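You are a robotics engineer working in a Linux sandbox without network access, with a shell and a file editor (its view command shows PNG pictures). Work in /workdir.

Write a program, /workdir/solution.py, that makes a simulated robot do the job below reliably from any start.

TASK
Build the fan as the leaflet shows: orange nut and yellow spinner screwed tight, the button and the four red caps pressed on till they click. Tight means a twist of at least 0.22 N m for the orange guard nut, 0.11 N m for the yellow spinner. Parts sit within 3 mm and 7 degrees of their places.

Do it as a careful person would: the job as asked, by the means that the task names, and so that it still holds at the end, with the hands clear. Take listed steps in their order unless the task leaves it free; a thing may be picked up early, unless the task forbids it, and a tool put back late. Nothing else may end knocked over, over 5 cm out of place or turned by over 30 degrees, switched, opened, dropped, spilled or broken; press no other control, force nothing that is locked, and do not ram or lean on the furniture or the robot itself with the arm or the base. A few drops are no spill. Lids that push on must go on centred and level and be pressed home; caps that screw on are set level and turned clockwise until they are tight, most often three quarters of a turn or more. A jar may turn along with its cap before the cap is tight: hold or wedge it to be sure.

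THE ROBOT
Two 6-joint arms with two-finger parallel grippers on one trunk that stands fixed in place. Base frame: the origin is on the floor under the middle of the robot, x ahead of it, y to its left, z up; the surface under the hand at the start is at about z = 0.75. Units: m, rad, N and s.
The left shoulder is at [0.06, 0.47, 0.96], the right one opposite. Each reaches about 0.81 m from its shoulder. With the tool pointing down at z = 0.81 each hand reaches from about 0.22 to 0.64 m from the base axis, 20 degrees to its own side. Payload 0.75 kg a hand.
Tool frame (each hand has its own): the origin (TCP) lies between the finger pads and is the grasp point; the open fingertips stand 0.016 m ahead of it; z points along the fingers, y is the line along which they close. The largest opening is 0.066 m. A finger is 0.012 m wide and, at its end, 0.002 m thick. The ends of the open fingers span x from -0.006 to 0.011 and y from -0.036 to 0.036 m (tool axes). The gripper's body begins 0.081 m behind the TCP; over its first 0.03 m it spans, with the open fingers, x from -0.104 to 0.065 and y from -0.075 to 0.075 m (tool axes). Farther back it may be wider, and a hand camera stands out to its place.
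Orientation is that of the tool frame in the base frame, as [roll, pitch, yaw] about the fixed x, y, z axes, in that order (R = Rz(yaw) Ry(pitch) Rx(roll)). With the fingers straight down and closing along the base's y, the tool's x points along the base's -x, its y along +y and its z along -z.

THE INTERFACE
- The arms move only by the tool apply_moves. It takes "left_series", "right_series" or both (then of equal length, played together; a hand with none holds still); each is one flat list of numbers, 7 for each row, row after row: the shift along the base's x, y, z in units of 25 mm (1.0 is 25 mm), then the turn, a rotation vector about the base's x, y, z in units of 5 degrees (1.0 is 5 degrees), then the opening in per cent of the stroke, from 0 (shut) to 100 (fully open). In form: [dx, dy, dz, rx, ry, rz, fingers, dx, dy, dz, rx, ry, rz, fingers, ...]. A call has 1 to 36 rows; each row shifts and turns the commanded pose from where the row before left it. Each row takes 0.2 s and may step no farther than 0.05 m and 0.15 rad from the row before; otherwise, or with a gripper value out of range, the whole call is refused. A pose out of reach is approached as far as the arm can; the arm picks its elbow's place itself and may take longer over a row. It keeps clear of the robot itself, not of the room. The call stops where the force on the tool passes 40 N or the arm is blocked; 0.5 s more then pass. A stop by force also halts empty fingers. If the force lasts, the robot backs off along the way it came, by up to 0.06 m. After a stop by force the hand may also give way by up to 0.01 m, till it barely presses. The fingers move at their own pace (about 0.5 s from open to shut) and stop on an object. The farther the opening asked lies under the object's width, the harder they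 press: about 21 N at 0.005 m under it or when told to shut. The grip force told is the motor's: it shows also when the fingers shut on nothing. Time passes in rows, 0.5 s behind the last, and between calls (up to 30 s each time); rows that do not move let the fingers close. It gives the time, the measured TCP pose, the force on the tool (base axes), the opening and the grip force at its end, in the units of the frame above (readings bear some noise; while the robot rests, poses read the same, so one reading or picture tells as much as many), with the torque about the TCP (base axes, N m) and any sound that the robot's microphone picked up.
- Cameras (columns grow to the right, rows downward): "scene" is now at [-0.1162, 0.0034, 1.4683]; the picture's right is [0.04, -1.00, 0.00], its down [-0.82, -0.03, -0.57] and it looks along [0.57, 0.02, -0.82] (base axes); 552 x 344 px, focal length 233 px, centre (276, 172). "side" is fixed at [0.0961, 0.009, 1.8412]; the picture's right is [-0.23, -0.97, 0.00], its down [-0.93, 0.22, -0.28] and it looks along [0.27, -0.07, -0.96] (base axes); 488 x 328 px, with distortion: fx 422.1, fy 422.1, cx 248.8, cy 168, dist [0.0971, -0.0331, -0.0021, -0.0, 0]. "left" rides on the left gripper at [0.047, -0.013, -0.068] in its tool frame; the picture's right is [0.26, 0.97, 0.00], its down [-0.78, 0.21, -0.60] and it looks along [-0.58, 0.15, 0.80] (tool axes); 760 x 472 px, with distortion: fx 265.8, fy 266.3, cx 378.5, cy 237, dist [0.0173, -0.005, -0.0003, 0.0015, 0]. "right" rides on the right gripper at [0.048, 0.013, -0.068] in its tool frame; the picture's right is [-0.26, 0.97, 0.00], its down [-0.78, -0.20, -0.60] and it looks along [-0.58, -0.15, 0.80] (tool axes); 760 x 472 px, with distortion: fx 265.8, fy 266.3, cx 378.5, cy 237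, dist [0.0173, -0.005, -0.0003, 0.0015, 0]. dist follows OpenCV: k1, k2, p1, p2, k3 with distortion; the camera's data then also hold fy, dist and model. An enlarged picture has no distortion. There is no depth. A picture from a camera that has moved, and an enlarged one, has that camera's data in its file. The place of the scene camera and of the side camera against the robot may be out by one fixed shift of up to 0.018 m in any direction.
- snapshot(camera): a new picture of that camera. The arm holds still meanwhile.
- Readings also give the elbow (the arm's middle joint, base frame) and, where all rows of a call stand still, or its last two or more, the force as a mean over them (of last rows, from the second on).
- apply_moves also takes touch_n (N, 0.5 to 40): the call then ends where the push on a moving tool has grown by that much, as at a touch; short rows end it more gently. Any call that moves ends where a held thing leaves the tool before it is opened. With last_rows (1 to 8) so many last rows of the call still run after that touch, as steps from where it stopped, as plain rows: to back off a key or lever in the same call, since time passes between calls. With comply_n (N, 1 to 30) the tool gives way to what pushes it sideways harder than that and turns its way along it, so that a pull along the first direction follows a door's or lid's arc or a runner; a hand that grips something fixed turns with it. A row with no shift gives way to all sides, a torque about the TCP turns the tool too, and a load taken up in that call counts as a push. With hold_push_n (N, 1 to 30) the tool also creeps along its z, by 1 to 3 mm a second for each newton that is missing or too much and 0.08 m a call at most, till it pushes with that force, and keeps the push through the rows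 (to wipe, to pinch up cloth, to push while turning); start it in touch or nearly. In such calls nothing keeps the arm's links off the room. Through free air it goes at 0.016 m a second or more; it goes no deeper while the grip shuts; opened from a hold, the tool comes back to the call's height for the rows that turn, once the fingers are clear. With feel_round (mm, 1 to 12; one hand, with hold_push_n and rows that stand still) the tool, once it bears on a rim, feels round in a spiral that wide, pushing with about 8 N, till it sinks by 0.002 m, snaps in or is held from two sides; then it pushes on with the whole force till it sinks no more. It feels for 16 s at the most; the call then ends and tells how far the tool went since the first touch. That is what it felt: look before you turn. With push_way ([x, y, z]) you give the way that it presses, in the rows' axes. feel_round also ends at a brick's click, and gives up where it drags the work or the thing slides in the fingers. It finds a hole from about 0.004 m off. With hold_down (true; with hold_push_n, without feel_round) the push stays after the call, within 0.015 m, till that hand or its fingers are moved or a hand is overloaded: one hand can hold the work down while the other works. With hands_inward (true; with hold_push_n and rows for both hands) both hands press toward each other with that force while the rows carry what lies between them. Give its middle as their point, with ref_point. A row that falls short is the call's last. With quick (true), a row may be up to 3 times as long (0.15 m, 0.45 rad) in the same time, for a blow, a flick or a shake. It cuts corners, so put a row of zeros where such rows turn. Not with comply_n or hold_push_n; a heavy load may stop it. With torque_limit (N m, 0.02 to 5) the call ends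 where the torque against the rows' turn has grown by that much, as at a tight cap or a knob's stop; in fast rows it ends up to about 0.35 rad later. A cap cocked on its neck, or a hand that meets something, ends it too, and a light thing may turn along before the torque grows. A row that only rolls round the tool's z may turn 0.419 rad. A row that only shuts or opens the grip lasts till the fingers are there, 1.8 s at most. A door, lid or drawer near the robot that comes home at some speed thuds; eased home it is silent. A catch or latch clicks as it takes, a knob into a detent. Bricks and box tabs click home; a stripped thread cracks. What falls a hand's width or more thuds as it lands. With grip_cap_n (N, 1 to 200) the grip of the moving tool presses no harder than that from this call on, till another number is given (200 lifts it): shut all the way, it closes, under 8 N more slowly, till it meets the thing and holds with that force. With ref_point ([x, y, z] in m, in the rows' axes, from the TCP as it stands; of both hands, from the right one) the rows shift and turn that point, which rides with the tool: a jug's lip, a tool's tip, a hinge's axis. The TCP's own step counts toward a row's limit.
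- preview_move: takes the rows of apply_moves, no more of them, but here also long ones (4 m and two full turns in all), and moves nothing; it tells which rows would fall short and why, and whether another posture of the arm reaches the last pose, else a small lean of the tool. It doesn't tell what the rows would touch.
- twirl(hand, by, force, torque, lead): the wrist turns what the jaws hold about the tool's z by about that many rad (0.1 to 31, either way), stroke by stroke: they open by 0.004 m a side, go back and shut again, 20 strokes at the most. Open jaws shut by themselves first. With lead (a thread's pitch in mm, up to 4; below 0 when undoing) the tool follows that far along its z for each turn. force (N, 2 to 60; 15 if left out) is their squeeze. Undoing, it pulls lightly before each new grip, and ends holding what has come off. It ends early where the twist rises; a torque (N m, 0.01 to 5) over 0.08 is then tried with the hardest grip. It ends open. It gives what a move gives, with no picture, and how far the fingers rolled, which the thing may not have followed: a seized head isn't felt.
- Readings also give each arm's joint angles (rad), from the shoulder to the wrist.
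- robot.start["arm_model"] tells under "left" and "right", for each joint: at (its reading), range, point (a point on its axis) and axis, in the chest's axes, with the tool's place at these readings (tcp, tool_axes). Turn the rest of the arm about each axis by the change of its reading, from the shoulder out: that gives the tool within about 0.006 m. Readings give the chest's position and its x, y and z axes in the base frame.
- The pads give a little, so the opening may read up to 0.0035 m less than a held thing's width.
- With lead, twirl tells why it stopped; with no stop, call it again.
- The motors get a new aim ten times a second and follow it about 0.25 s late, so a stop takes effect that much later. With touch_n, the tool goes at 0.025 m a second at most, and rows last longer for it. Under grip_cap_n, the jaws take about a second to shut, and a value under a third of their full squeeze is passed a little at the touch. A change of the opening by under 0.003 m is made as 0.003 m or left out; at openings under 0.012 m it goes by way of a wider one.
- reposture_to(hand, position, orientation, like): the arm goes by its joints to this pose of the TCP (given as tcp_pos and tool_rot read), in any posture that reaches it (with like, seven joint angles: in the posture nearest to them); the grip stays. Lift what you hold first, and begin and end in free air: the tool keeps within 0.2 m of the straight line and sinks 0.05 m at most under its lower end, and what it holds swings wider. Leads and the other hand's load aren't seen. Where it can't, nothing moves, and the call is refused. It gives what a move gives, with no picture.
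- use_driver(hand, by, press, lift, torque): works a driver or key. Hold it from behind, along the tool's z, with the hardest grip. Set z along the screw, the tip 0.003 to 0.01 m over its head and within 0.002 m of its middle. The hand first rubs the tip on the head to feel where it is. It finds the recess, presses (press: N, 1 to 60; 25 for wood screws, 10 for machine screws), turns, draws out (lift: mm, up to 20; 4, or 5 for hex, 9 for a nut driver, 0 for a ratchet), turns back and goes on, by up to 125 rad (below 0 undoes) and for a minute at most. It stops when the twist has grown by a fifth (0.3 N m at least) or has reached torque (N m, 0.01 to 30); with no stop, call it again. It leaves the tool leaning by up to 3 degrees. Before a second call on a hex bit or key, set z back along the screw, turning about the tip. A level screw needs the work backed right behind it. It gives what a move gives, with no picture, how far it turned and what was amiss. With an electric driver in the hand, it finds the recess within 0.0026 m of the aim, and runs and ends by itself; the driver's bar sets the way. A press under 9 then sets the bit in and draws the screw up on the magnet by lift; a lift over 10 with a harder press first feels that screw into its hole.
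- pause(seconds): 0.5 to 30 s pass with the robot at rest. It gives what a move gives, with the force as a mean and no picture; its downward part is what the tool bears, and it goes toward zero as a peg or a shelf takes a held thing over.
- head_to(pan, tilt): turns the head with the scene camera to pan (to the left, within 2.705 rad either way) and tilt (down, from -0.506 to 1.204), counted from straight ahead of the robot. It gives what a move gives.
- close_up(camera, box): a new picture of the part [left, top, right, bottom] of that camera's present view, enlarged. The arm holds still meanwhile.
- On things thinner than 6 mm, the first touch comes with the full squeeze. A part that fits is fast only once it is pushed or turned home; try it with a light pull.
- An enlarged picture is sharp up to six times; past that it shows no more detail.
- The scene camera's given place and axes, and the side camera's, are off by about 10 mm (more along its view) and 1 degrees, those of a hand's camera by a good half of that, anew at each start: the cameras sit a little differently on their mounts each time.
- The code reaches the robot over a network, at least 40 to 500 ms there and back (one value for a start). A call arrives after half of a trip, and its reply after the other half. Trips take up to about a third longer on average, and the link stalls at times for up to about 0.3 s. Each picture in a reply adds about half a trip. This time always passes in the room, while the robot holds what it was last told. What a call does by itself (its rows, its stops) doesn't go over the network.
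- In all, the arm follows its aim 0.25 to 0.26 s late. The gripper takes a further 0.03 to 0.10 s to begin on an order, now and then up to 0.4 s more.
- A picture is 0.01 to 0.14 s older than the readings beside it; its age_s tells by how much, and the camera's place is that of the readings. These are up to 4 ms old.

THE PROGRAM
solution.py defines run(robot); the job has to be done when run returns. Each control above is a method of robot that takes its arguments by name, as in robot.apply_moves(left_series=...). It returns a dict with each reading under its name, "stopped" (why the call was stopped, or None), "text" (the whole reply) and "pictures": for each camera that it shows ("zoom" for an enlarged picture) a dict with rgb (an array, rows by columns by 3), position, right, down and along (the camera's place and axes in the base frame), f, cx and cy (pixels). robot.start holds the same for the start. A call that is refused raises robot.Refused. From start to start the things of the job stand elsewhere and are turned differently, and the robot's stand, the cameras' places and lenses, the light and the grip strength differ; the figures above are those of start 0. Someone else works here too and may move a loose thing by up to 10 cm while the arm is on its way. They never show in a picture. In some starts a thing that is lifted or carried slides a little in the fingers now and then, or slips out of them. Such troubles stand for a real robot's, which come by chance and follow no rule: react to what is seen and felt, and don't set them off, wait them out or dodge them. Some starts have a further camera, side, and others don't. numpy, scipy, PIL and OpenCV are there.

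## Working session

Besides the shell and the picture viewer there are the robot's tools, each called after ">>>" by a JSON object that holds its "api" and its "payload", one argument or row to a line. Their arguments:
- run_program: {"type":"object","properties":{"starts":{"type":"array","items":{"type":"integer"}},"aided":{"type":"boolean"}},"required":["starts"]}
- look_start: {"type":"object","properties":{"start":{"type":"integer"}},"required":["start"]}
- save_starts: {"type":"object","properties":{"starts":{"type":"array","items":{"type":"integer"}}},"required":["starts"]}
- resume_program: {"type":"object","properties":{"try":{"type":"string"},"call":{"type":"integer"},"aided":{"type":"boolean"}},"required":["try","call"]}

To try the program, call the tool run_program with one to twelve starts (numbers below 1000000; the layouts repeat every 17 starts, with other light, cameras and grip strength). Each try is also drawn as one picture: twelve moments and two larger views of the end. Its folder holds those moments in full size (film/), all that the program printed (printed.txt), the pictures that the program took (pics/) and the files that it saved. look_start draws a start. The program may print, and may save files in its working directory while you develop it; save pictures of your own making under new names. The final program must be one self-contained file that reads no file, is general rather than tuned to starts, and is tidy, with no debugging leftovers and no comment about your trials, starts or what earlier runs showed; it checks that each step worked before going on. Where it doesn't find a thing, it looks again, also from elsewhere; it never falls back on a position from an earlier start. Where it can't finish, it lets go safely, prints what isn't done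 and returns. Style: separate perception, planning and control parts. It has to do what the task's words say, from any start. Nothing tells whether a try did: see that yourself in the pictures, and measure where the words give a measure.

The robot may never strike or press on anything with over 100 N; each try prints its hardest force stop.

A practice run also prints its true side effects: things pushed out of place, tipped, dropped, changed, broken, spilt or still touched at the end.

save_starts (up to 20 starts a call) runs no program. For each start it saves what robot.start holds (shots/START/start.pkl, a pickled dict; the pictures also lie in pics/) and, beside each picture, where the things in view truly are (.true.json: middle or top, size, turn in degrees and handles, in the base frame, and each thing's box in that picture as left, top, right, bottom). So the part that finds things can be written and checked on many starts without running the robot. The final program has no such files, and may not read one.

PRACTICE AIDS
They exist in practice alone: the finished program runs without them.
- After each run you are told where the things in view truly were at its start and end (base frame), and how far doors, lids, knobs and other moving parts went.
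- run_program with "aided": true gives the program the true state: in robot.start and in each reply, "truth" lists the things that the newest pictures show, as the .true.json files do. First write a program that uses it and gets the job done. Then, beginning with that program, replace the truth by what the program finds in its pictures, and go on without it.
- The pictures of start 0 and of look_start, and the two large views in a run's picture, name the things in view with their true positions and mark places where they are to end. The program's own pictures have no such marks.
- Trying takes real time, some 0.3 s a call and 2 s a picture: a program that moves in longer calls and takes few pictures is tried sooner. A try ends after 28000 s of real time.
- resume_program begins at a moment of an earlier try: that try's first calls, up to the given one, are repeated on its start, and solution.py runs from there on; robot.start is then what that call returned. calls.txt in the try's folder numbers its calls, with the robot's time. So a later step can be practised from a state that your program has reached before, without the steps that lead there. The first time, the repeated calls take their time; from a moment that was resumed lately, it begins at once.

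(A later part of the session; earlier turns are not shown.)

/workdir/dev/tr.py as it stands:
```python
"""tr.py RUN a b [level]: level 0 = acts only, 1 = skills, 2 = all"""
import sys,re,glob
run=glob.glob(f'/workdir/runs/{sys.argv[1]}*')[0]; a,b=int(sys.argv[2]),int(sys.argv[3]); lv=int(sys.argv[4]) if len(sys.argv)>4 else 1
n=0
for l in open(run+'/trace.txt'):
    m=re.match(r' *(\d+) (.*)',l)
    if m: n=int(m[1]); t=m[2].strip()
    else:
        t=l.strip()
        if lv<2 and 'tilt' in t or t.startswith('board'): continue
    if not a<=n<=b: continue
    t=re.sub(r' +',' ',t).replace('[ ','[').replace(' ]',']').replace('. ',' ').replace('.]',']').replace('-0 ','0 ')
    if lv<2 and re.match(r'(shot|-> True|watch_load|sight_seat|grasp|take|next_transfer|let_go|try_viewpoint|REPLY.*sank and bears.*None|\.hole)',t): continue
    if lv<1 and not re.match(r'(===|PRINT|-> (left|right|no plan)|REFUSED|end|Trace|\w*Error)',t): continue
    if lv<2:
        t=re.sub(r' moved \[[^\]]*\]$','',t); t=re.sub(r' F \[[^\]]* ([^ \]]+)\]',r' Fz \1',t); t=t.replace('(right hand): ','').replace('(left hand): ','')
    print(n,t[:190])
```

```bash
cd /workdir && python dev/tr.py 053_start0 98 150 1; python dev/tr.py 053_start0 228 404 1 | grep -v 'creep left'
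```

```text
98 === act 1 cpu 85 wall 230
98 height_on_seat button
100  0.81/435 foot [554.3 -12.6 756.9] tilt 0.4 yaw -158.1 err [3.9 5 -0.2] tilt 0
100  0.98/351 button [460.8 -49.8 777.4] tilt 1.3 yaw -159.2 err [2.8 6 -2.1] tilt 0
100 -> -0.0010
100 === act 2 cpu 85 wall 231
100 -> right spinner [294.4 -165 757] tilt 0.1 yaw 0.0 err [3.4 3 -0.5] tilt 0 tilt 0 cost 0.2 to [468.8 -199.6 757] (5s)
104 .s 0.95/343 spinner [295.4 -164.9 756.1] tilt 0.3 yaw -0.0 err [4.4 3.1 -1.4] tilt 0
109 creep left 0.7 miss [0.2 1.4 -0.7] turn [0.2 -0.3 0.1] Fz 2.6
110 shut 26.2
114  0.97/392 spinner [298.5 -165.6 802.1] tilt 3.2 yaw -0.1 err [5.1 3.8 -1.4] tilt 3
114 -> held [2.2 -0.3 22.9] [-2.9 1.4 -57.2] o 26.2
114 set_down [468.8 -199.6 757] [0 3.6 23]
115 REPLY 7 the held thing left the tool; None
115 PRINT Setback: the right arm stopped: stopped in row 7 the held thing left the tool; the commanded pose is now the measured one.
115 recover
115 === act 3 cpu 90 wall 247
115 survey
121  0.80/809 rear guard [496.3 317.1 757.4] tilt 0.2 yaw 1.0 err [-3.7 7.1 -0.2] tilt 0
121  0.94/655 propeller [368.6 169.7 757.2] tilt 0.2 yaw -0.9 err [-1.4 4.7 0.2] tilt 0
121  0.58/358 front guard [478.7 -373.2 757.5] tilt 0.3 yaw 74.0 err [7.6 5.8 0.5] tilt 0
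121  0.86/158 nut [575.2 -182.7 756.6] tilt 1.2 yaw 0.1 err [5.4 7.4 -0.4] tilt 0
121  0.91/71 cap [270.5 -145.9 758.5] tilt 91.0 yaw 149.1 err [4.5 3 0.3] tilt 90
121  1.00/41 cap [319.8 -286.6 757.3] tilt 0.8 yaw 0.0 err [5.8 3.3 0.3] tilt 0
121  1.00/69 cap [395.1 -229.3 757.2] tilt 0.8 yaw 0.0 err [5.1 4.5 0.2] tilt 0
121  0.95/41 cap [318.3 -367.8 757] tilt 0.4 yaw -0.1 err [7.2 3.2 0] tilt 0
121  0.75/323 foot [553.9 -12.6 756.7] tilt 0.0 yaw -157.9 err [3.8 5.4 -0.3] tilt 0
121 .s 0.93/97 spinner [357.1 -169.6 757.2] tilt 0.1 yaw -0.0 err [4.1 3.4 -0.3] tilt 0
121 -> None
121 -> right cap [270.4 -146 758.2] tilt 90.8 yaw 141.0 err [4.4 3.1 0] tilt 90 tilt 58 cost 5.9 to [468.8 -199.6 759.7]
124 .s 0.91/241 cap [287.4 -146.2 756.4] tilt 88.2 yaw 170.6 err [3.4 3.2 -1.3] tilt 90
129 creep left -0.9 miss [0.8 0.9 0.7] turn [0.4 -0.3 -0.2] Fz 2.5
130 shut 15.0
134  0.87/250 cap [267.9 -148.3 799.7] tilt 84.7 yaw -0.3 err [3.8 3.3 -3.4] tilt 89
134 -> held [11.2 -0.2 20.1] [-44 0.3 -36.7] o 15.0
134 set_down [468.8 -199.6 759.7] [-9.5 0 22.2]
137  0.88/260 cap [469.6 -197.5 795.7] tilt 14.0 yaw -75.1 err [5.2 4.4 -0.6] tilt 161
137 -> held [11.9 -0.1 18.9] [-44.9 0.5 -35.6] o 15.0
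143 creep left 4.0 miss [-0.2 2.4 -4] turn [-0.2 0.2 0] Fz 2.6
144 push 2 {} moved [0 0.2 -8.5 -0.1 -0.2 -0.1] Fz 7.4 []
150 .s 0.73/200 cap [469.7 -200.6 756.5] tilt 0.4 yaw -0.0 err [5.6 4.4 -0.5] tilt 180
150  0.76/207 cap [470.1 -200.8 756.1] tilt 2.7 yaw -71.2 err [5.8 3.9 -0.9] tilt 180
150 === act 4 cpu 93 wall 278
150 -> right foot [553.9 -12.6 756.7] tilt 0.0 yaw -157.9 err [3.8 5.4 -0.3] tilt 0 tilt 33 cost 1.6 to [358.8 -26.8 757]
150 drag right foot [553.9 -12.6 756.7] tilt 0.0 yaw -157.9 err [3.8 5.4 -0.3] tilt 0 tilt 33 cost 1.6 to [358.8 -26.8 757]
228 === act 6 cpu 98 wall 356
228 height_on_seat rear guard
229  0.56/84 foot [366.1 -29.4 757.2] tilt 0.5 yaw 169.2 err [1.6 3.2 0.9] tilt 1
229  0.95/180 rear guard [366.4 -30.2 848.9] tilt 1.3 yaw 169.1 err [2.9 3.2 -2.7] tilt 1
229 -> -0.0033
229 === act 7 cpu 98 wall 357
229 -> right nut [575.1 -182.6 756.9] tilt 0.3 yaw -0.0 err [5.1 7.4 -0.1] tilt 0 tilt 8 cost 0.0 step 2
233 .s 0.76/537 nut [575.3 -182.9 757] tilt 0.1 yaw -0.0 err [5.3 7.1 0.1] tilt 0
233  0.76/538 nut [575.6 -182.8 756.6] tilt 0.8 yaw 2.4 err [5.5 7.2 -0.3] tilt 0
240 shut 46.2
244  0.79/524 nut [578.3 -180.6 806.7] tilt 0.4 yaw 0.3 err [4.2 7.4 -0.3] tilt 1
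244  0.80/530 nut [578.1 -180.6 806.9] tilt 0.4 yaw 2.7 err [4.1 7.4 -0.1] tilt 1
244 -> held [5.9 0 20.5] [-8.9 0.3 -56.6] o 46.2
244 bring_home nut
247  0.81/543 nut [365.9 -31.4 938.4] tilt 1.2 yaw 44.6 err [2.8 4.7 -2.5] tilt 1
247  0.81/542 nut [365.9 -31.4 938.5] tilt 1.3 yaw 46.2 err [2.8 4.7 -2.5] tilt 1
247 -> held [5.7 -0.1 20.9] [-8.6 0.5 -56.6] o 46.2
247  0.96/516 rear guard [365.9 -28.9 849.9] tilt 1.1 yaw 169.1 err [2.4 4.3 -1.7] tilt 1
248 insert nut [0 0 0]
256  0.81/504 nut [365.5 -28.6 878.9] tilt 1.0 yaw 44.1 err [2.4 4.4 -2] tilt 1
256  0.82/503 nut [365.4 -28.7 879] tilt 1.0 yaw 45.1 err [2.3 4.4 -1.9] tilt 1
256 -> held [5.7 -0.1 21] [-8.8 0.4 -56.6] o 46.2
256  0.96/411 rear guard [366.4 -28.9 850.1] tilt 1.0 yaw 169.0 err [2.9 4.3 -1.5] tilt 1
260 push 4.0 0.4 {'feel_round': 4.0} moved [-0.8 0.4 -11.2 0.6 -0.1 0.2] Fz 1.3 ['[-0.0011, -0.0004, -0.0083]']
260 -> 0.0046
264 === act 8 cpu 100 wall 391
264 height_on_seat nut
266  0.92/533 rear guard [366.2 -29.2 849.9] tilt 0.9 yaw 169.2 err [2.8 5 -1.7] tilt 1
266  0.99/553 nut [365.6 -29.3 857.6] tilt 1.4 yaw 169.5 err [2.4 4.8 -3.4] tilt 1
266 -> 0.0046
266 screw_on nut
266 centre_over right nut
270  0.90/466 rear guard [366.6 -28.4 850.3] tilt 1.3 yaw 169.1 err [3 5.9 -1.3] tilt 1
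277 -> [366 -28.1 875.9]
278 run_down right nut 0.1358
279 shut 46.5
283 -> False twist 0.13 q6 2.58
285 centre_over right nut
288  0.88/463 rear guard [366.2 -28.3 849.8] tilt 1.2 yaw 169.0 err [2.6 4.9 -1.8] tilt 1
294 -> [365.7 -28.1 875.4]
295 run_down right nut 0.1556
296 shut 46.5
300 -> False twist 0.17 q6 2.58
303 run_down right nut 0.1533
304 shut 46.9
308 -> False twist 0.14 q6 2.59
311 run_down right nut 0.1451
312 shut 46.9
316 -> False twist 0.14 q6 2.59
319 run_down right nut 0.1369
320 shut 47.3
324 -> False twist 0.15 q6 2.59
327 run_down right nut 0.1408
328 shut 47.6
332 -> False twist 0.15 q6 2.59
334 centre_over right nut
337  0.92/467 rear guard [366.9 -27.4 850.1] tilt 1.3 yaw 169.2 err [2.3 5.9 -1.5] tilt 1
343 -> [366.4 -27.1 875.7]
344 run_down right nut 0.1369
345 shut 47.6
349 -> False twist 0.11 q6 2.60
352 run_down right nut 0.1364
353 shut 47.6
358 tighten right nut 0.1358
359 shut 46.9
372 === act 9 cpu 101 wall 512
372 height_on_seat nut
374  0.97/581 rear guard [366.5 -27.6 849.9] tilt 1.6 yaw 167.5 err [1.8 5.7 -1.7] tilt 1
374  0.96/302 nut [365.3 -27.7 850.9] tilt 1.5 yaw 166.6 err [2.1 5.2 -4.1] tilt 1
374 -> -0.0021
374 === act 10 cpu 102 wall 514
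374 -> left propeller [368.8 169.3 757] tilt 0.2 yaw -0.9 err [-1.3 4.2 0] tilt 0 tilt 15 cost 0.3 step 3
377  0.95/317 propeller [369.2 169.9 757.1] tilt 0.3 yaw -0.9 err [-0.8 4.8 0.1] tilt 0
384 shut 31.1
387  0.96/257 propeller [366.6 170.5 801.5] tilt 0.2 yaw -1.1 err [-0.4 4.4 -0.5] tilt 0
387 -> held [10.3 0.1 34] [-14.8 -0.1 -55.4] o 31.1
387 bring_home propeller
389  0.88/237 propeller [364.4 -26.9 943.2] tilt 1.7 yaw 57.8 err [2 4.1 -1.8] tilt 2
389 -> held [10.5 0.1 34.2] [-14.8 -0.2 -55.4] o 31.1
389  0.97/76 rear guard [366.2 -28.6 850] tilt 0.9 yaw 167.5 err [1.8 4.4 -1.6] tilt 1
390 insert propeller [0 0 0]
394  0.88/238 propeller [364.8 -28.6 923.4] tilt 0.5 yaw 62.7 err [1.7 3.3 -1.6] tilt 0
394 -> held [10.5 0.1 34.2] [-14.8 -0.1 -55.3] o 31.1
394  0.93/120 rear guard [366.1 -28.6 850] tilt 1.0 yaw 167.7 err [1.7 4.4 -1.6] tilt 1
398 push 4.0 0.4 {'feel_round': 4.0} moved [0.1 3.4 -41.9 -2 -1.2 -0.7] Fz 5.7 ['[-0.0004, 0.0039, -0.0009]']
398 -> -0.0006
402 === act 11 cpu 102 wall 560
402 height_on_seat propeller
403  0.90/244 rear guard [365.7 -24.5 850.1] tilt 1.0 yaw 167.4 err [2.2 4.4 -1.5] tilt 1
403  0.08/28 propeller [366.4 -24.5 872] tilt 5.4 yaw 164.5 err [3.1 4.3 -2.1] tilt 1
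403 PRINT Setback: the propeller is not on its seat.
403 recover
403 === act 12 cpu 103 wall 561
403 survey
```

```bash
cd /workdir && cat src/f_search.py src/f_track.py
```

```text
# ======================================================================================
# Perception: searching pictures for parts
# ======================================================================================

CELL = 2.5 * MM             # the grid on which pictures are laid out as seen from above


@dataclass
class Shot:
    """Views taken from one place, the finer ones last."""
    views: list
    camera: np.ndarray      # the camera's pose in the base frame
    tool: np.ndarray        # the pose of the hand that carries the camera
    fingers: list           # that hand's (mesh, pose in the camera) bodies

    def colours(self, points):
        """The colours at a two-dimensional array of points, and whether each point is in sight."""
        points = apply(inverse(self.camera), points)
        rgb, seen = np.zeros(points.shape, np.float32), np.zeros(points.shape[:2], bool)
        for view in self.views:
            pixels = view.project(points)
            inside = view.inside(pixels) & (points[..., 2] > 0)
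            rgb[inside], seen = view.colours(pixels)[inside], seen | inside
        if self.fingers:
            rays = np.ones((*points[::3, ::3].shape[:2], 3))
            rays[..., :2] = points[::3, ::3, :2] / np.maximum(points[::3, ::3, 2:], 1e-4)
            hidden = np.isfinite(first_hits(rays.reshape(-1, 3), self.fingers)[0]).reshape(rays.shape[:2])
            seen &= np.kron(hidden, np.ones((3, 3)))[:seen.shape[0], :seen.shape[1]] == 0
        return rgb, seen

    def bodies(self, parts):
        """What may hide a thing: the fingers and these parts."""
        return self.fingers + [(part.kind.mesh, inverse(self.camera) @ part.place) for part in parts]


def level_grid(centre, half, cell=CELL):
    """A level grid of points around a centre; rows run along y and columns along x."""
    x, y = (cell * np.arange(-int(h / cell), int(h / cell) + 1) for h in half)
    return np.stack([*np.meshgrid(x, y), np.zeros((len(y), len(x)))], -1) + centre


def balanced(wanted, unwanted, strictness=1):
    return (wanted / wanted.sum() - strictness * unwanted / unwanted.sum()).astype(np.float32)


@functools.cache
def stencil_of(kind):
    """A part from above as (height, weights) layers: positive on its paint and negative around it."""
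    mesh, middle = kind.mesh, int(kind.radius / CELL) + 6
    top = np.full((2 * middle + 1,) * 2, -1.0, np.float32)
    fine = cv2.resize(top, None, fx=5, fy=5)
    for face in np.argsort(mesh.centres[:, 2]):
        if mesh.normals[face, 2] > 0.3:
            corners = (mesh.points[mesh.faces[face], :2] / CELL + middle) * 5 + 2
            height = mesh.centres[face, 2] if mesh.paints[face] == kind.paint else -1.0
            cv2.fillPoly(fine, [np.round(corners).astype(np.int32)], height)
    top = fine[2::5, 2::5]
    near, far = (cv2.dilate(top, cv2.getStructuringElement(cv2.MORPH_ELLIPSE, (size, size))) for size in (5, 11))
    weights = balanced(top >= 0, (near < 0) & (far >= 0), 2 if kind.paint == DARK else 1)
    heights = np.where(top >= 0, top, far)
    layers = np.where(weights != 0, np.floor(heights / (30 * MM)), -1)
    return [(float(np.median(heights[layers == k])), weights * (layers == k)) for k in np.unique(layers) if k >= 0]


def best_places(shot, stencil, paint, yaws, centre, half, cell=CELL):
    """Where a stencil matches a shot best, as (score, pose) pairs with the best first."""
    border = len(stencil[0][1]) // 2
    grid = level_grid(centre, np.add(half, (border + 0.5) * cell), cell)
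    maps = []
    for height, _ in stencil:
        rgb, seen = shot.colours(grid + height * UP)
        maps.append((likeness(rgb, paint) * seen).astype(np.float32))
    scores = []
    for yaw in yaws:
        turn = cv2.getRotationMatrix2D((border, border), -yaw / DEG, 1)
        scores.append(sum(cv2.matchTemplate(picture, cv2.warpAffine(weights, turn, weights.shape), cv2.TM_CCORR)
                          for picture, (_, weights) in zip(maps, stencil)))
    best, which = np.max(scores, 0), np.argmax(scores, 0)
    rows, columns = np.nonzero((best == cv2.dilate(best, np.ones((7, 7)))) & (best > 0.1))
    found = [(float(best[r, c]), pose(grid[r + border, c + border], rot_z(yaws[which[r, c]])))
             for r, c in zip(rows, columns)]
    return sorted(found, key=lambda pair: -pair[0])


def search(shot, kind, centre, half, yaws=None):
    """The places in a level rectangle where an upright part seems to stand."""
    if yaws is None:
        yaws = np.arange(0, kind.period, 8 * MM / kind.radius) if kind.period else [0.0]
    return best_places(shot, stencil_of(kind), kind.paint, yaws, centre, half)


def find_board(shot):
    """The board's pose: a rectangle with no bare wood in it and bare wood all round it."""
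    cell, band = 5 * MM, 30 * MM
    outside = (np.abs(level_grid(np.zeros(3), [BOARD_HALF[1] + 3 * band] * 2, cell)[..., :2]) - BOARD_HALF).max(-1)
    weights = balanced((outside > 0) & (outside < band), (outside <= 0) & (outside > -band))
    found = best_places(shot, [(0.0, weights)], WOOD, np.arange(-16, 16.5) * DEG, WORK_PLACE, (0.2, 0.3), cell)
    return found[0][1] if found and found[0][0] > 0.3 else None


def white_balance(shot, centre, half, parts=()):
    """The gains that give the bare mat in a level rectangle its true colour."""
    grid = level_grid(centre, half, 2 * CELL)
    rgb, bare = shot.colours(grid)
    for part in parts:
        bare &= np.linalg.norm(grid[..., :2] - part.place[:2, 3], axis=-1) > part.kind.radius + 20 * MM
    return MAT_COLOUR / np.median(rgb[bare], 0) if bare.sum() > 100 else np.ones(3)


def measure(shot, kind, guess, others, shift, turn, reach=4 * MM, axes=np.eye(3)):
    """Fits a part near a guess, which is good to a shift and a turn in these axes. All is in the base frame."""
    to_camera = inverse(shot.camera)
    near = [part for part in others if length((part.place - guess)[:3, 3]) < part.kind.radius + kind.radius + 0.12]
    cover = spread(shift, turn, to_camera[:3, :3] @ axes)
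    return fit_shape(shot.views, kind.mesh, to_camera @ guess, cover, shot.bodies(near), reach).moved(shot.camera)

# ======================================================================================
# Perception: finding the parts and the fan
# ======================================================================================

LEAST_SCORE = {FOOT: 0.35, REAR: 0.2, FRONT: 0.13, GUARDS: 0.13, PROPELLER: 0.45, NUT: 0.22, SPINNER: 0.35,
               BUTTON: 0.25, CAP: 0.35}
LEAST_SHARE = 0.4
LEVEL = np.array([0.4, 0.4, 5]) * DEG       # how far a part that stands on the board may be turned from a guess


def lying_pose(kind, way=1):
    """A part on its side over the origin, its top towards x or the other way."""
    return pose([-way * kind.height / 2, 0, kind.radius], rot_y(way * np.pi / 2))


def middle_of(kind, place):
    return apply(place, kind.height / 2 * UP)


def end_for_end(kind, place):
    return place @ pose(kind.height * UP, rot_y(np.pi))


def stances(kind, point, world):
    """The ways in which a small part may rest over a point, likeliest first, as (pose, doubt of the turn) pairs."""
    beyond, doubt = world.beyond_board(point), 6 * MM
    if beyond < doubt:
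        yield pose(np.r_[point[:2], BOARD_TOP]), LEVEL * [1, 1, 0.01]
    if beyond > kind.radius - doubt:
        yield pose(np.r_[point[:2], TABLE_TOP]), LEVEL * [1, 1, 0.01]
    if -doubt < beyond < kind.radius + doubt:
        outwards = unit([world.beyond_board(point + 1e-3 * axis) - beyond for axis in np.eye(3)])
        slope = np.arcsin((BOARD_TOP - TABLE_TOP) / (1.4 * kind.radius))
        leaning = pose(rotation=rot(np.cross(UP, outwards) * slope))
        middle = np.r_[point[:2], TABLE_TOP + kind.radius * np.sin(slope) + kind.height / 2 * np.cos(slope)]
        yield shifted(leaning, middle - middle_of(kind, leaning)), np.array([10, 10, 0.05]) * DEG
    for yaw in np.arange(12) * 30 * DEG:
        yield pose(np.r_[point[:2], world.floor(point)], rot_z(yaw)) @ lying_pose(kind), np.array([2, 2, 15]) * DEG


def settle_small(shot, kind, point, world, others):
    """Fits a small part that was seen over a point, whichever way it rests."""
    best = None
    for rank, (guess, turn) in enumerate(stances(kind, point, world)):
        fit = measure(shot, kind, guess, others, np.array([5, 5, 1]) * MM, turn, 5 * MM)
        if best is None or fit.share > best.share + 0.02:
            best = fit
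        if best.share > 0.93 and rank == 0:
            break
    return best


def hole_contrast(shot, kind, place, height):
    """How much the middle of one end of a knob differs in colour from the ring around it."""
    rings = [np.c_[circle(radius, 16), np.full(16, height)] for radius in (1 * MM, 2.2 * MM, 5 * MM, 6 * MM)]
    rgb = shot.colours(apply(place, np.array(rings)))[0]
    return float(np.abs(np.log(rgb[:2].sum(-1) + 20) - np.log(np.median(rgb[2:].sum(-1)) + 20)).mean())


def right_way_round(shot, kind, place):
    """Turns a knob's pose end for end if the end that faces the camera shows that it is the other one."""
    facing_share = unit(shot.camera[:3, 3] - middle_of(kind, place)) @ place[:3, 2]
    if kind is NUT or abs(facing_share) < 0.3:
        return place
    top_shows = facing_share > 0
    holed = hole_contrast(shot, kind, place, kind.height * top_shows) > 0.2
    return end_for_end(kind, place) if holed == top_shows else place


def fit_candidate(shot, kind, place, world, others):
    """Fits a part at a place that a search has turned up."""
    if kind in SMALL:
        return settle_small(shot, kind, place[:3, 3], world, others)
    astride = world.beyond_board(place[:3, 3]) > -kind.radius and kind is not FOOT
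    shift, turn = np.array([5, 5, 3 if astride else 1]) * MM, 4 * DEG if astride else LEVEL
    return measure(shot, kind, place, others, shift, turn, 7 * MM)


def refit(shot, world, part):
    """The best fit for a loose part that should be near its known place; None if nothing like it shows there."""
    kind, others = part.kind, world.without(part).parts
    point = middle_of(kind, part.place)
    floor = np.r_[point[:2], world.floor(point)]
    yaws = heading(part.place[:3, 0]) + np.arange(-3, 4) * 4 * DEG if kind.period else None
    found = [place for score, place in search(shot, kind, floor, (0.025, 0.025), yaws) if score > LEAST_SCORE[kind]]
    if kind in SMALL:
        found.sort(key=lambda place: length(place[:2, 3] - point[:2]))
    fits = [fit_candidate(shot, kind, place, world, others) for place in found[:1]]
    if not fits or fits[0].share < 0.9:
        fits.append(measure(shot, kind, part.place, others, 4 * MM, 5 * DEG, 6 * MM))
        fits[-1].share -= 0.05
    best = max(fits, key=lambda fit: fit.share)
    return best if best.share > LEAST_SHARE else None


def refind(shot, world, part):
    """The present pose of a loose part, turned like its known one where it looks the same; None if it is gone."""
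    fit, kind = refit(shot, world, part), part.kind
    if fit is None or kind not in SMALL:
        return fit and fit.place
    place = fit.place if fit.place[:3, 2] @ part.place[:3, 2] > -0.7 else end_for_end(kind, fit.place)
    place = right_way_round(shot, kind, place)
    return pose(place[:3, 3], rot_between(part.place[:3, 2], place[:3, 2]) @ part.place[:3, :3])


def still_there(shot, world, part):
    fit = measure(shot, part.kind, part.place, world.without(part).parts, 1.5 * MM, 1 * DEG, 4 * MM)
    return fit.share > (0.8 if part.kind in SMALL else 0.55)


def accounted_for(shot, kind, place, parts):
    """Whether what was found at a place lies within one of these parts, or in line with one as the camera sees it."""
    eye, point = shot.camera[:3, 3], middle_of(kind, place)
    for part in parts:
        middle = middle_of(part.kind, part.place)
        if part.kind is not FOOT and length(middle - point) < 0.7 * max(part.kind.radius, kind.radius) + 6 * MM:
            return True
        if part.kind.paint == kind.paint and length(np.cross(middle - eye, unit(point - eye))) < part.kind.radius + 5 * MM:
            return True
    ray = apply(inverse(shot.camera), point)
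    return bool(first_hits(ray[None] / ray[2], shot.bodies(parts))[0][0] < ray[2]) and kind in SMALL


def missing_kinds(world):
    return [kind for kind in (REAR, PROPELLER, FRONT, NUT, SPINNER, CAP, BUTTON)
            for _ in range(sum(s.kind is kind for s in world.steps_left) - sum(p.kind is kind for p in world.loose))]


def find_missing(shot, world, kinds):
    """Adds to the world whichever of its missing parts of these kinds the shot shows."""
    for kind in kinds:
        for score, place in search(shot, kind, world.board[:3, 3], BOARD_HALF + [0.07, 0.14]):
            if kind not in missing_kinds(world) or score < LEAST_SCORE[kind]:
                break
            if not accounted_for(shot, kind, place, world.parts):
                fit = fit_candidate(shot, kind, place, world, world.parts)
                if fit.share > (0.3 if kind is FRONT else 0.5):
                    world.loose.append(Part(kind, fit.place))


def as_one(parts):
    """Parts as one kind, in the frame of the first."""
    frame = inverse(parts[0].place)
    return Kind("group", joined(*((part.kind.mesh, frame @ part.place) for part in parts)), parts[0].kind.paint)


def track_fan(shot, world, within, load=()):
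    """Brings the fan's pose up to date, which may be this far off. Tells whether the fan was found."""
    anchor = world.on_fan(REAR) or world.foot
    kind = GUARDS if world.on_fan(FRONT) else anchor.kind
    others = [part for part in (*world.parts, *load) if part is not anchor and (kind, part.kind) != (GUARDS, FRONT)]
    guess = righted(anchor.place)
    guess[2, 3] = BOARD_TOP + (anchor.kind is REAR) * STEPS[1].home[2, 3]
    shift, turn, reach, least = np.array([3, 3, 1]) * MM, LEVEL, 3 * MM, LEAST_SHARE
    if within > 5 * MM:
        turns = min(kind.period / 2, 12 * within)
        found = search(shot, kind, guess[:3, 3], (within, within), heading(guess[:3, 0]) + np.arange(-turns, turns, 0.06))
        if not found or found[0][0] < 0.5 * LEAST_SCORE[kind]:
            return False
        guess, reach = found[0][1], 6 * MM
        moved = guess @ inverse(anchor.place)
        others = [Part(part.kind, moved @ part.place) if part in world.fan else part for part in others]
    elif kind is FOOT and any(part.kind is REAR for part in load):
        shift, turn, reach, least = np.array([1, 1, 0.7]) * MM, 0.5 * DEG, 2 * MM, 0.25
    shape = as_one([anchor, world.on_fan(FRONT)]) if kind is GUARDS else kind
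    fit = measure(shot, shape, guess, others, shift, turn, reach)
    if fit.share > least:
        world.move_fan(fit.place @ inverse(anchor.place))
    return fit.share > least


def seated_pose(shot, world, step, guess):
    """The pose of a part that has been let go over its seat; None if it does not show there."""
    play = 0.6 if step.kind in SMALL else 2
    fit = measure(shot, step.kind, guess, world.parts, np.array([play, play, 4]) * MM, np.array([2, 2, 3]) * DEG, 4 * MM)
    return fit.place if fit.share > LEAST_SHARE else None


def is_seated(step, error):
    """Whether a part with this pose in the frame of its home is on its seat, though perhaps not yet fastened."""
    tilt, turn = (7 * DEG, np.inf) if step.kind in SMALL or step.kind is PROPELLER else (2.2 * DEG, 4 * DEG)
    return (length(error[:2, 3]) < 3.5 * MM and error[2, 3] < step.rest + 3.5 * MM and tilt_of(error) < tilt
            and abs(heading(error[:3, 0])) < turn)


def held_pose(shot, kind, held, others):
    """A held part's pose in the tool frame; None if it does not show. It may have drooped or slid in the fingers."""
    shift, turn = np.array([3, 0.4, 3]) * MM, np.array([1, 5, 2]) * DEG
    if kind is REAR:
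        shift, turn = np.array([5, 2, 8]) * MM, np.array([6, 6, 3]) * DEG
    best = None
    for scale in (1, 3):
        fit = measure(shot, kind, shot.tool @ held, others, scale * shift, scale * turn, scale * 4 * MM, shot.tool[:3, :3])
        best = fit if best is None or fit.share > best.share + 0.03 else best
        if best.share > 0.85:
            break
    return inverse(shot.tool) @ best.place if best.share > LEAST_SHARE else None
```

```bash
cd /workdir && python dev/tr.py 053_start0 121 150 2 | cut -c1-170 | grep -v creep; echo ------; python dev/tr.py 053_start2 0 170 2 | cut -c1-170 | grep -v 'creep\|shot\|viewpoint\|True\|False' | awk 'NR<14 || /^(5[5-9]|6[0-9]) / || /===|->|PRINT/' | head -70
```

```text
121 shot 32 scene 4
121  0.80/809 rear guard [496.3 317.1 757.4] tilt 0.2 yaw 1.0 err [-3.7 7.1 -0.2] tilt 0 moved [0.1 0.3 -0.2 -0.1 -0.1 -0.1]
121  0.94/655 propeller [368.6 169.7 757.2] tilt 0.2 yaw -0.9 err [-1.4 4.7 0.2] tilt 0 moved [-0.1 0.4 0.1 0 0 -0]
121  0.58/358 front guard [478.7 -373.2 757.5] tilt 0.3 yaw 74.0 err [7.6 5.8 0.5] tilt 0 moved [0.5 -0.5 -0.5 0.2 -0.1 0.3]
121  0.86/158 nut [575.2 -182.7 756.6] tilt 1.2 yaw 0.1 err [5.4 7.4 -0.4] tilt 0 moved [0.2 0 -0.3 -0.2 0.9 0.1]
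121  0.91/71 cap [270.5 -145.9 758.5] tilt 91.0 yaw 149.1 err [4.5 3 0.3] tilt 90 moved [0.1 0.2 0.3 0 0.3 -1.6]
121  1.00/41 cap [319.8 -286.6 757.3] tilt 0.8 yaw 0.0 err [5.8 3.3 0.3] tilt 0 moved [0.1 0.1 0.1 0.6 -0.2 0]
121  1.00/69 cap [395.1 -229.3 757.2] tilt 0.8 yaw 0.0 err [5.1 4.5 0.2] tilt 0 moved [0 0.2 0 0.5 0 0]
121  0.95/41 cap [318.3 -367.8 757] tilt 0.4 yaw -0.1 err [7.2 3.2 0] tilt 0 moved [0.1 0 -0.1 0.1 -0.3 -0.1]
121  0.75/323 foot [553.9 -12.6 756.7] tilt 0.0 yaw -157.9 err [3.8 5.4 -0.3] tilt 0 moved [-0.4 0 -0.3 0 0 0.2]
121 .s 0.93/97 spinner [357.1 -169.6 757.2] tilt 0.1 yaw -0.0 err [4.1 3.4 -0.3] tilt 0
121 -> None
121 foot [553.9 -12.6 756.7] tilt 0.0 yaw -157.9 err [3.8 5.4 -0.3] tilt 0
121 button [460.6 -49.9 777.7] tilt 1.1 yaw -159.1 err [2.7 5.9 -1.8] tilt 0
121 rear guard [496.2 316.9 757.6] tilt 0.1 yaw 1.1 err [-3.8 6.8 0] tilt 0
121 propeller [368.8 169.3 757] tilt 0.2 yaw -0.9 err [-1.3 4.2 0] tilt 0
121 front guard [478.3 -372.7 758] tilt 0.2 yaw 73.8 err [7.2 6.4 1] tilt 0
121 nut [575.1 -182.6 756.9] tilt 0.3 yaw -0.0 err [5.1 7.4 -0.1] tilt 0
121 cap [270.4 -146 758.2] tilt 90.8 yaw 141.0 err [4.4 3.1 0] tilt 90
121 cap [319.7 -286.7 757.3] tilt 0.2 yaw -0.0 err [5.7 3.3 0.3] tilt 0
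121 cap [395.1 -229.5 757.2] tilt 0.3 yaw -0.0 err [5.1 4.5 0.2] tilt 0
121 cap [318.2 -367.7 757.1] tilt 0.1 yaw -0.0 err [7.2 3.2 0.1] tilt 0
121 spinner [357.1 -169.6 757.2] tilt 0.1 yaw -0.0 err [4.1 3.4 -0.3] tilt 0
121 next_transfer
121 -> right cap [270.4 -146 758.2] tilt 90.8 yaw 141.0 err [4.4 3.1 0] tilt 90 tilt 58 cost 5.9 to [468.8 -199.6 759.7]
121 take right cap [270.4 -146 758.2] tilt 90.8 yaw 141.0 err [4.4 3.1 0] tilt 90 tilt 58 cost 5.9 to [468.8 -199.6 759.7]
121 grasp right cap [270.4 -146 758.2] tilt 90.8 yaw 141.0 err [4.4 3.1 0] tilt 90 tilt 58 cost 5.9 to [468.8 -199.6 759.7]
124 shot 33 right 2
124 .s 0.91/241 cap [287.4 -146.2 756.4] tilt 88.2 yaw 170.6 err [3.4 3.2 -1.3] tilt 90
130 shut 15.0 moved [-0.1 0.3 -0.2]
130 -> True
132 watch_load
134 shot 34 right 2
134  0.87/250 cap [267.9 -148.3 799.7] tilt 84.7 yaw -0.3 err [3.8 3.3 -3.4] tilt 89 moved [1.1 -0.3 -2.5 -0.2 -7.6 0.7]
134 -> held [11.2 -0.2 20.1] [-44 0.3 -36.7] o 15.0
134 -> True
134 set_down [468.8 -199.6 759.7] [-9.5 0 22.2]
135 watch_load
137 shot 35 right 2
137  0.88/260 cap [469.6 -197.5 795.7] tilt 14.0 yaw -75.1 err [5.2 4.4 -0.6] tilt 161 moved [-0.3 1.3 0.5 1.4 0.5 -0.1]
137 -> held [11.9 -0.1 18.9] [-44.9 0.5 -35.6] o 15.0
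144 push 2 {} moved [0 0.2 -8.5 -0.1 -0.2 -0.1] F [-4.8 -5.1 7.4] []
144 let_go right 0.0300
150 shot 36 right 2
150 .s 0.73/200 cap [469.7 -200.6 756.5] tilt 0.4 yaw -0.0 err [5.6 4.4 -0.5] tilt 180
150  0.76/207 cap [470.1 -200.8 756.1] tilt 2.7 yaw -71.2 err [5.8 3.9 -0.9] tilt 180 moved [1 1 -0.9 2.2 -1.6 3.6]
150 .hole 0.75
150 === act 4 cpu 93 wall 278
150 next_transfer
150 -> right foot [553.9 -12.6 756.7] tilt 0.0 yaw -157.9 err [3.8 5.4 -0.3] tilt 0 tilt 33 cost 1.6 to [358.8 -26.8 757]
150 drag right foot [553.9 -12.6 756.7] tilt 0.0 yaw -157.9 err [3.8 5.4 -0.3] tilt 0 tilt 33 cost 1.6 to [358.8 -26.8 757]
150 grasp right foot [553.9 -12.6 756.7] tilt 0.0 yaw -157.9 err [3.8 5.4 -0.3] tilt 0 tilt 33 cost 1.6 to [358.8 -26.8 757]
------
11  0.47/444 rear guard [518.8 424.5 752.9] tilt 3.7 yaw 90.5 err [-29.6 -34.8 -4.8] tilt 0 moved [-1.2 4.5 -4.1 -1.4 3.4 1.2]
11  0.61/419 propeller [401.9 287.6 752.5] tilt 3.8 yaw -1.6 err [-17.3 -27 -4.5] tilt 0 moved [4.4 2.6 -4.5 -1.9 3.4 -1.6]
11  0.51/461 front guard [555.1 443.9 752.8] tilt 1.6 yaw -0.7 err [-17.2 627.2 -4.2] tilt 0 moved [5.1 3.9 -4.2 -0.6 1.4 -0.7]
11  0.88/294 foot [548 148.7 710.2] tilt 0.7 yaw 179.7 err [13.5 -12.6 -46.4] tilt 0 moved [43 11.2 -46.8 0.3 0.6 -2.2]
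11  0.94/628 propeller [432.1 303.5 712.3] tilt 0.8 yaw -2.1 err [12.3 -11.4 -44.7] tilt 0 moved [30.2 16 -40.3 1.6 -2.6 -0.5]
11  0.55/506 front guard [565.3 449.9 742.4] tilt 0.8 yaw -0.4 err [-7.3 632.9 -14.6] tilt 0 moved [10.2 6 -10.4 0.7 -0.6 0.3]
11 calibrate_arm left
14 .fingers 0.98/310
14  0.94/230 foot [531.4 152.8 768.5] tilt 2.4 yaw 179.7 err [-4.2 -4.7 11.4] tilt 0 moved [-1.1 0.3 11.5 -2.4 -0.2 -2.2]
14  0.96/337 propeller [417.1 308.9 761.4] tilt 2.4 yaw -2.4 err [-2.9 -5.5 4.4] tilt 0 moved [-2.3 -1.2 4.4 -2.4 -0.2 -0.7]
14  0.53/193 front guard [550.1 456.3 788] tilt 2.1 yaw 0.6 err [-23.1 640.3 31] tilt 0 moved [-30 -20.1 31 -2.1 -0.4 -3.3]
16 .fingers 0.98/309
16  0.98/238 foot [534.8 166.5 757.8] tilt 0.7 yaw 179.9 err [-0.6 4.7 0.8] tilt 0 moved [0.5 1.1 0.8 0.6 -0.1 -0.3]
34 -> None [-5.9 -3.4 7.6] [0 0.3 -0.3 0 0.1 0.1 1.7 1.1 -0.9] scene [-21.1 8.8 38.8 -0.1 -0.7 0.8] (3s)
55 .fingers 0.83/245
58 .fingers 0.92/263
58 -> None [4.9 3.5 -2] [-0.1 0.1 -0.1 -0.1 0.3 -0.3 0.2 1.5 -5.1] scene [-26 10.9 38.9 -0.1 -0.7 0.1] (4s)
58 === act 0 cpu 9 wall 79
58 survey
63  0.95/661 propeller [414.9 314.9 756.7] tilt 0.3 yaw -1.9 err [-5.1 0 -0.3] tilt 0 moved [-0.3 -0.4 0.1 -0.1 0.1 0.1]
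63  0.56/461 front guard [545.7 460.6 790.1] tilt 0.1 yaw -0.6 err [-27.3 643.6 33.1] tilt 0 moved [0.1 0.2 -0.5 0 0 -0.4]
63  0.89/379 foot [530 160 757] tilt 0.4 yaw 180.0 err [-4.8 -1.2 0.2] tilt 0 moved [-0.2 0.1 0 0.2 0.3 0.1]
63  0.35/289 rear guard [534.4 -179.3 755.6] tilt 3.3 yaw 72.8 err [-14.1 -638.9 -2.1] tilt 0 moved [-0.6 -1.8 -1.4 -0.8 3.2 0.6]
63 .s 0.90/184 nut [549.2 -16.1 757] tilt 0.3 yaw -0.0 err [-4.7 -1.1 0.1] tilt 0
63 .s 0.93/95 spinner [446.1 -20 757.3] tilt 0.1 yaw 0.0 err [-5 -1 -0.2] tilt 0
63 .s 1.00/72 cap [362.9 50.3 757.2] tilt 0.1 yaw -0.0 err [-5.1 -0.7 0.2] tilt 0
63 .s 1.00/42 cap [348.9 -256.6 750.3] tilt 0.0 yaw 0.0 err [-5.1 -1.6 0.3] tilt 0
63 .s 1.00/57 cap [417.1 -145.4 757.2] tilt 0.1 yaw -0.0 err [-4.9 -1.4 0.2] tilt 0
63 .s 1.00/41 cap [423.3 -238.8 757.2] tilt 0.1 yaw -0.0 err [-4.7 -1.8 0.2] tilt 0
63 .s 0.87/81 button [327.6 -128.8 761.1] tilt 86.9 yaw 121.6 err [-5.3 0.1 -0.4] tilt 24
65  0.12/47 rear guard [622.4 -166.9 758.1] tilt 1.9 yaw 20.9 err [72.1 -627.7 0.5] tilt 0 moved [2.4 3.1 1.1 1.8 -0.6 3.9]
92 -> None
92 -> [403 129.8 757] (99s)
92 -> left cap [362.9 50.3 757.2] tilt 0.1 yaw -0.0 err [-5.1 -0.7 0.2] tilt 0 tilt 0 cost 0.3 to [550 300 757] (101s)
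105 -> held [2.5 -0.2 22.2] [0.5 -0.1 -57.3] o 14.4
108 -> held [2.3 0 22.9] [-0.5 0.2 -57.3] o 14.4
121 === act 1 cpu 115 wall 269
121 -> right button [327.6 -128.8 761.1] tilt 86.9 yaw 121.6 err [-5.3 0.1 -0.4] tilt 24 tilt -42 cost 4.8 to [370 -60 757.8]
126 === act 2 cpu 116 wall 276
126 -> right button [324.2 -125.5 762] tilt 93.7 yaw -74.1 err [-5.3 4.9 -0.5] tilt 24 tilt -58 cost 8.3 to [370 -60 760.7]
129 === act 3 cpu 118 wall 280
129 -> left button [326.6 -118.4 755.3] tilt 24.2 yaw 124.4 err [-4.8 2.8 1.1] tilt 24 tilt 22 cost 1.4 step 0
145 -> held [5.1 -0.9 23.5] [-21.9 4 -52.8] o 20.8
148 -> held [5.1 -0.9 23.6] [-21.9 4.5 -52.8] o 20.8
156 -> held [5.2 -0.9 23.3] [-21.8 4.4 -52.8] o 20.8
160 -> -0.0006
164 === act 4 cpu 119 wall 308
166 -> -0.0006
166 === act 5 cpu 119 wall 310
166 PRINT Setback: the rear guard is nowhere to be seen.
166 === act 6 cpu 119 wall 310
```

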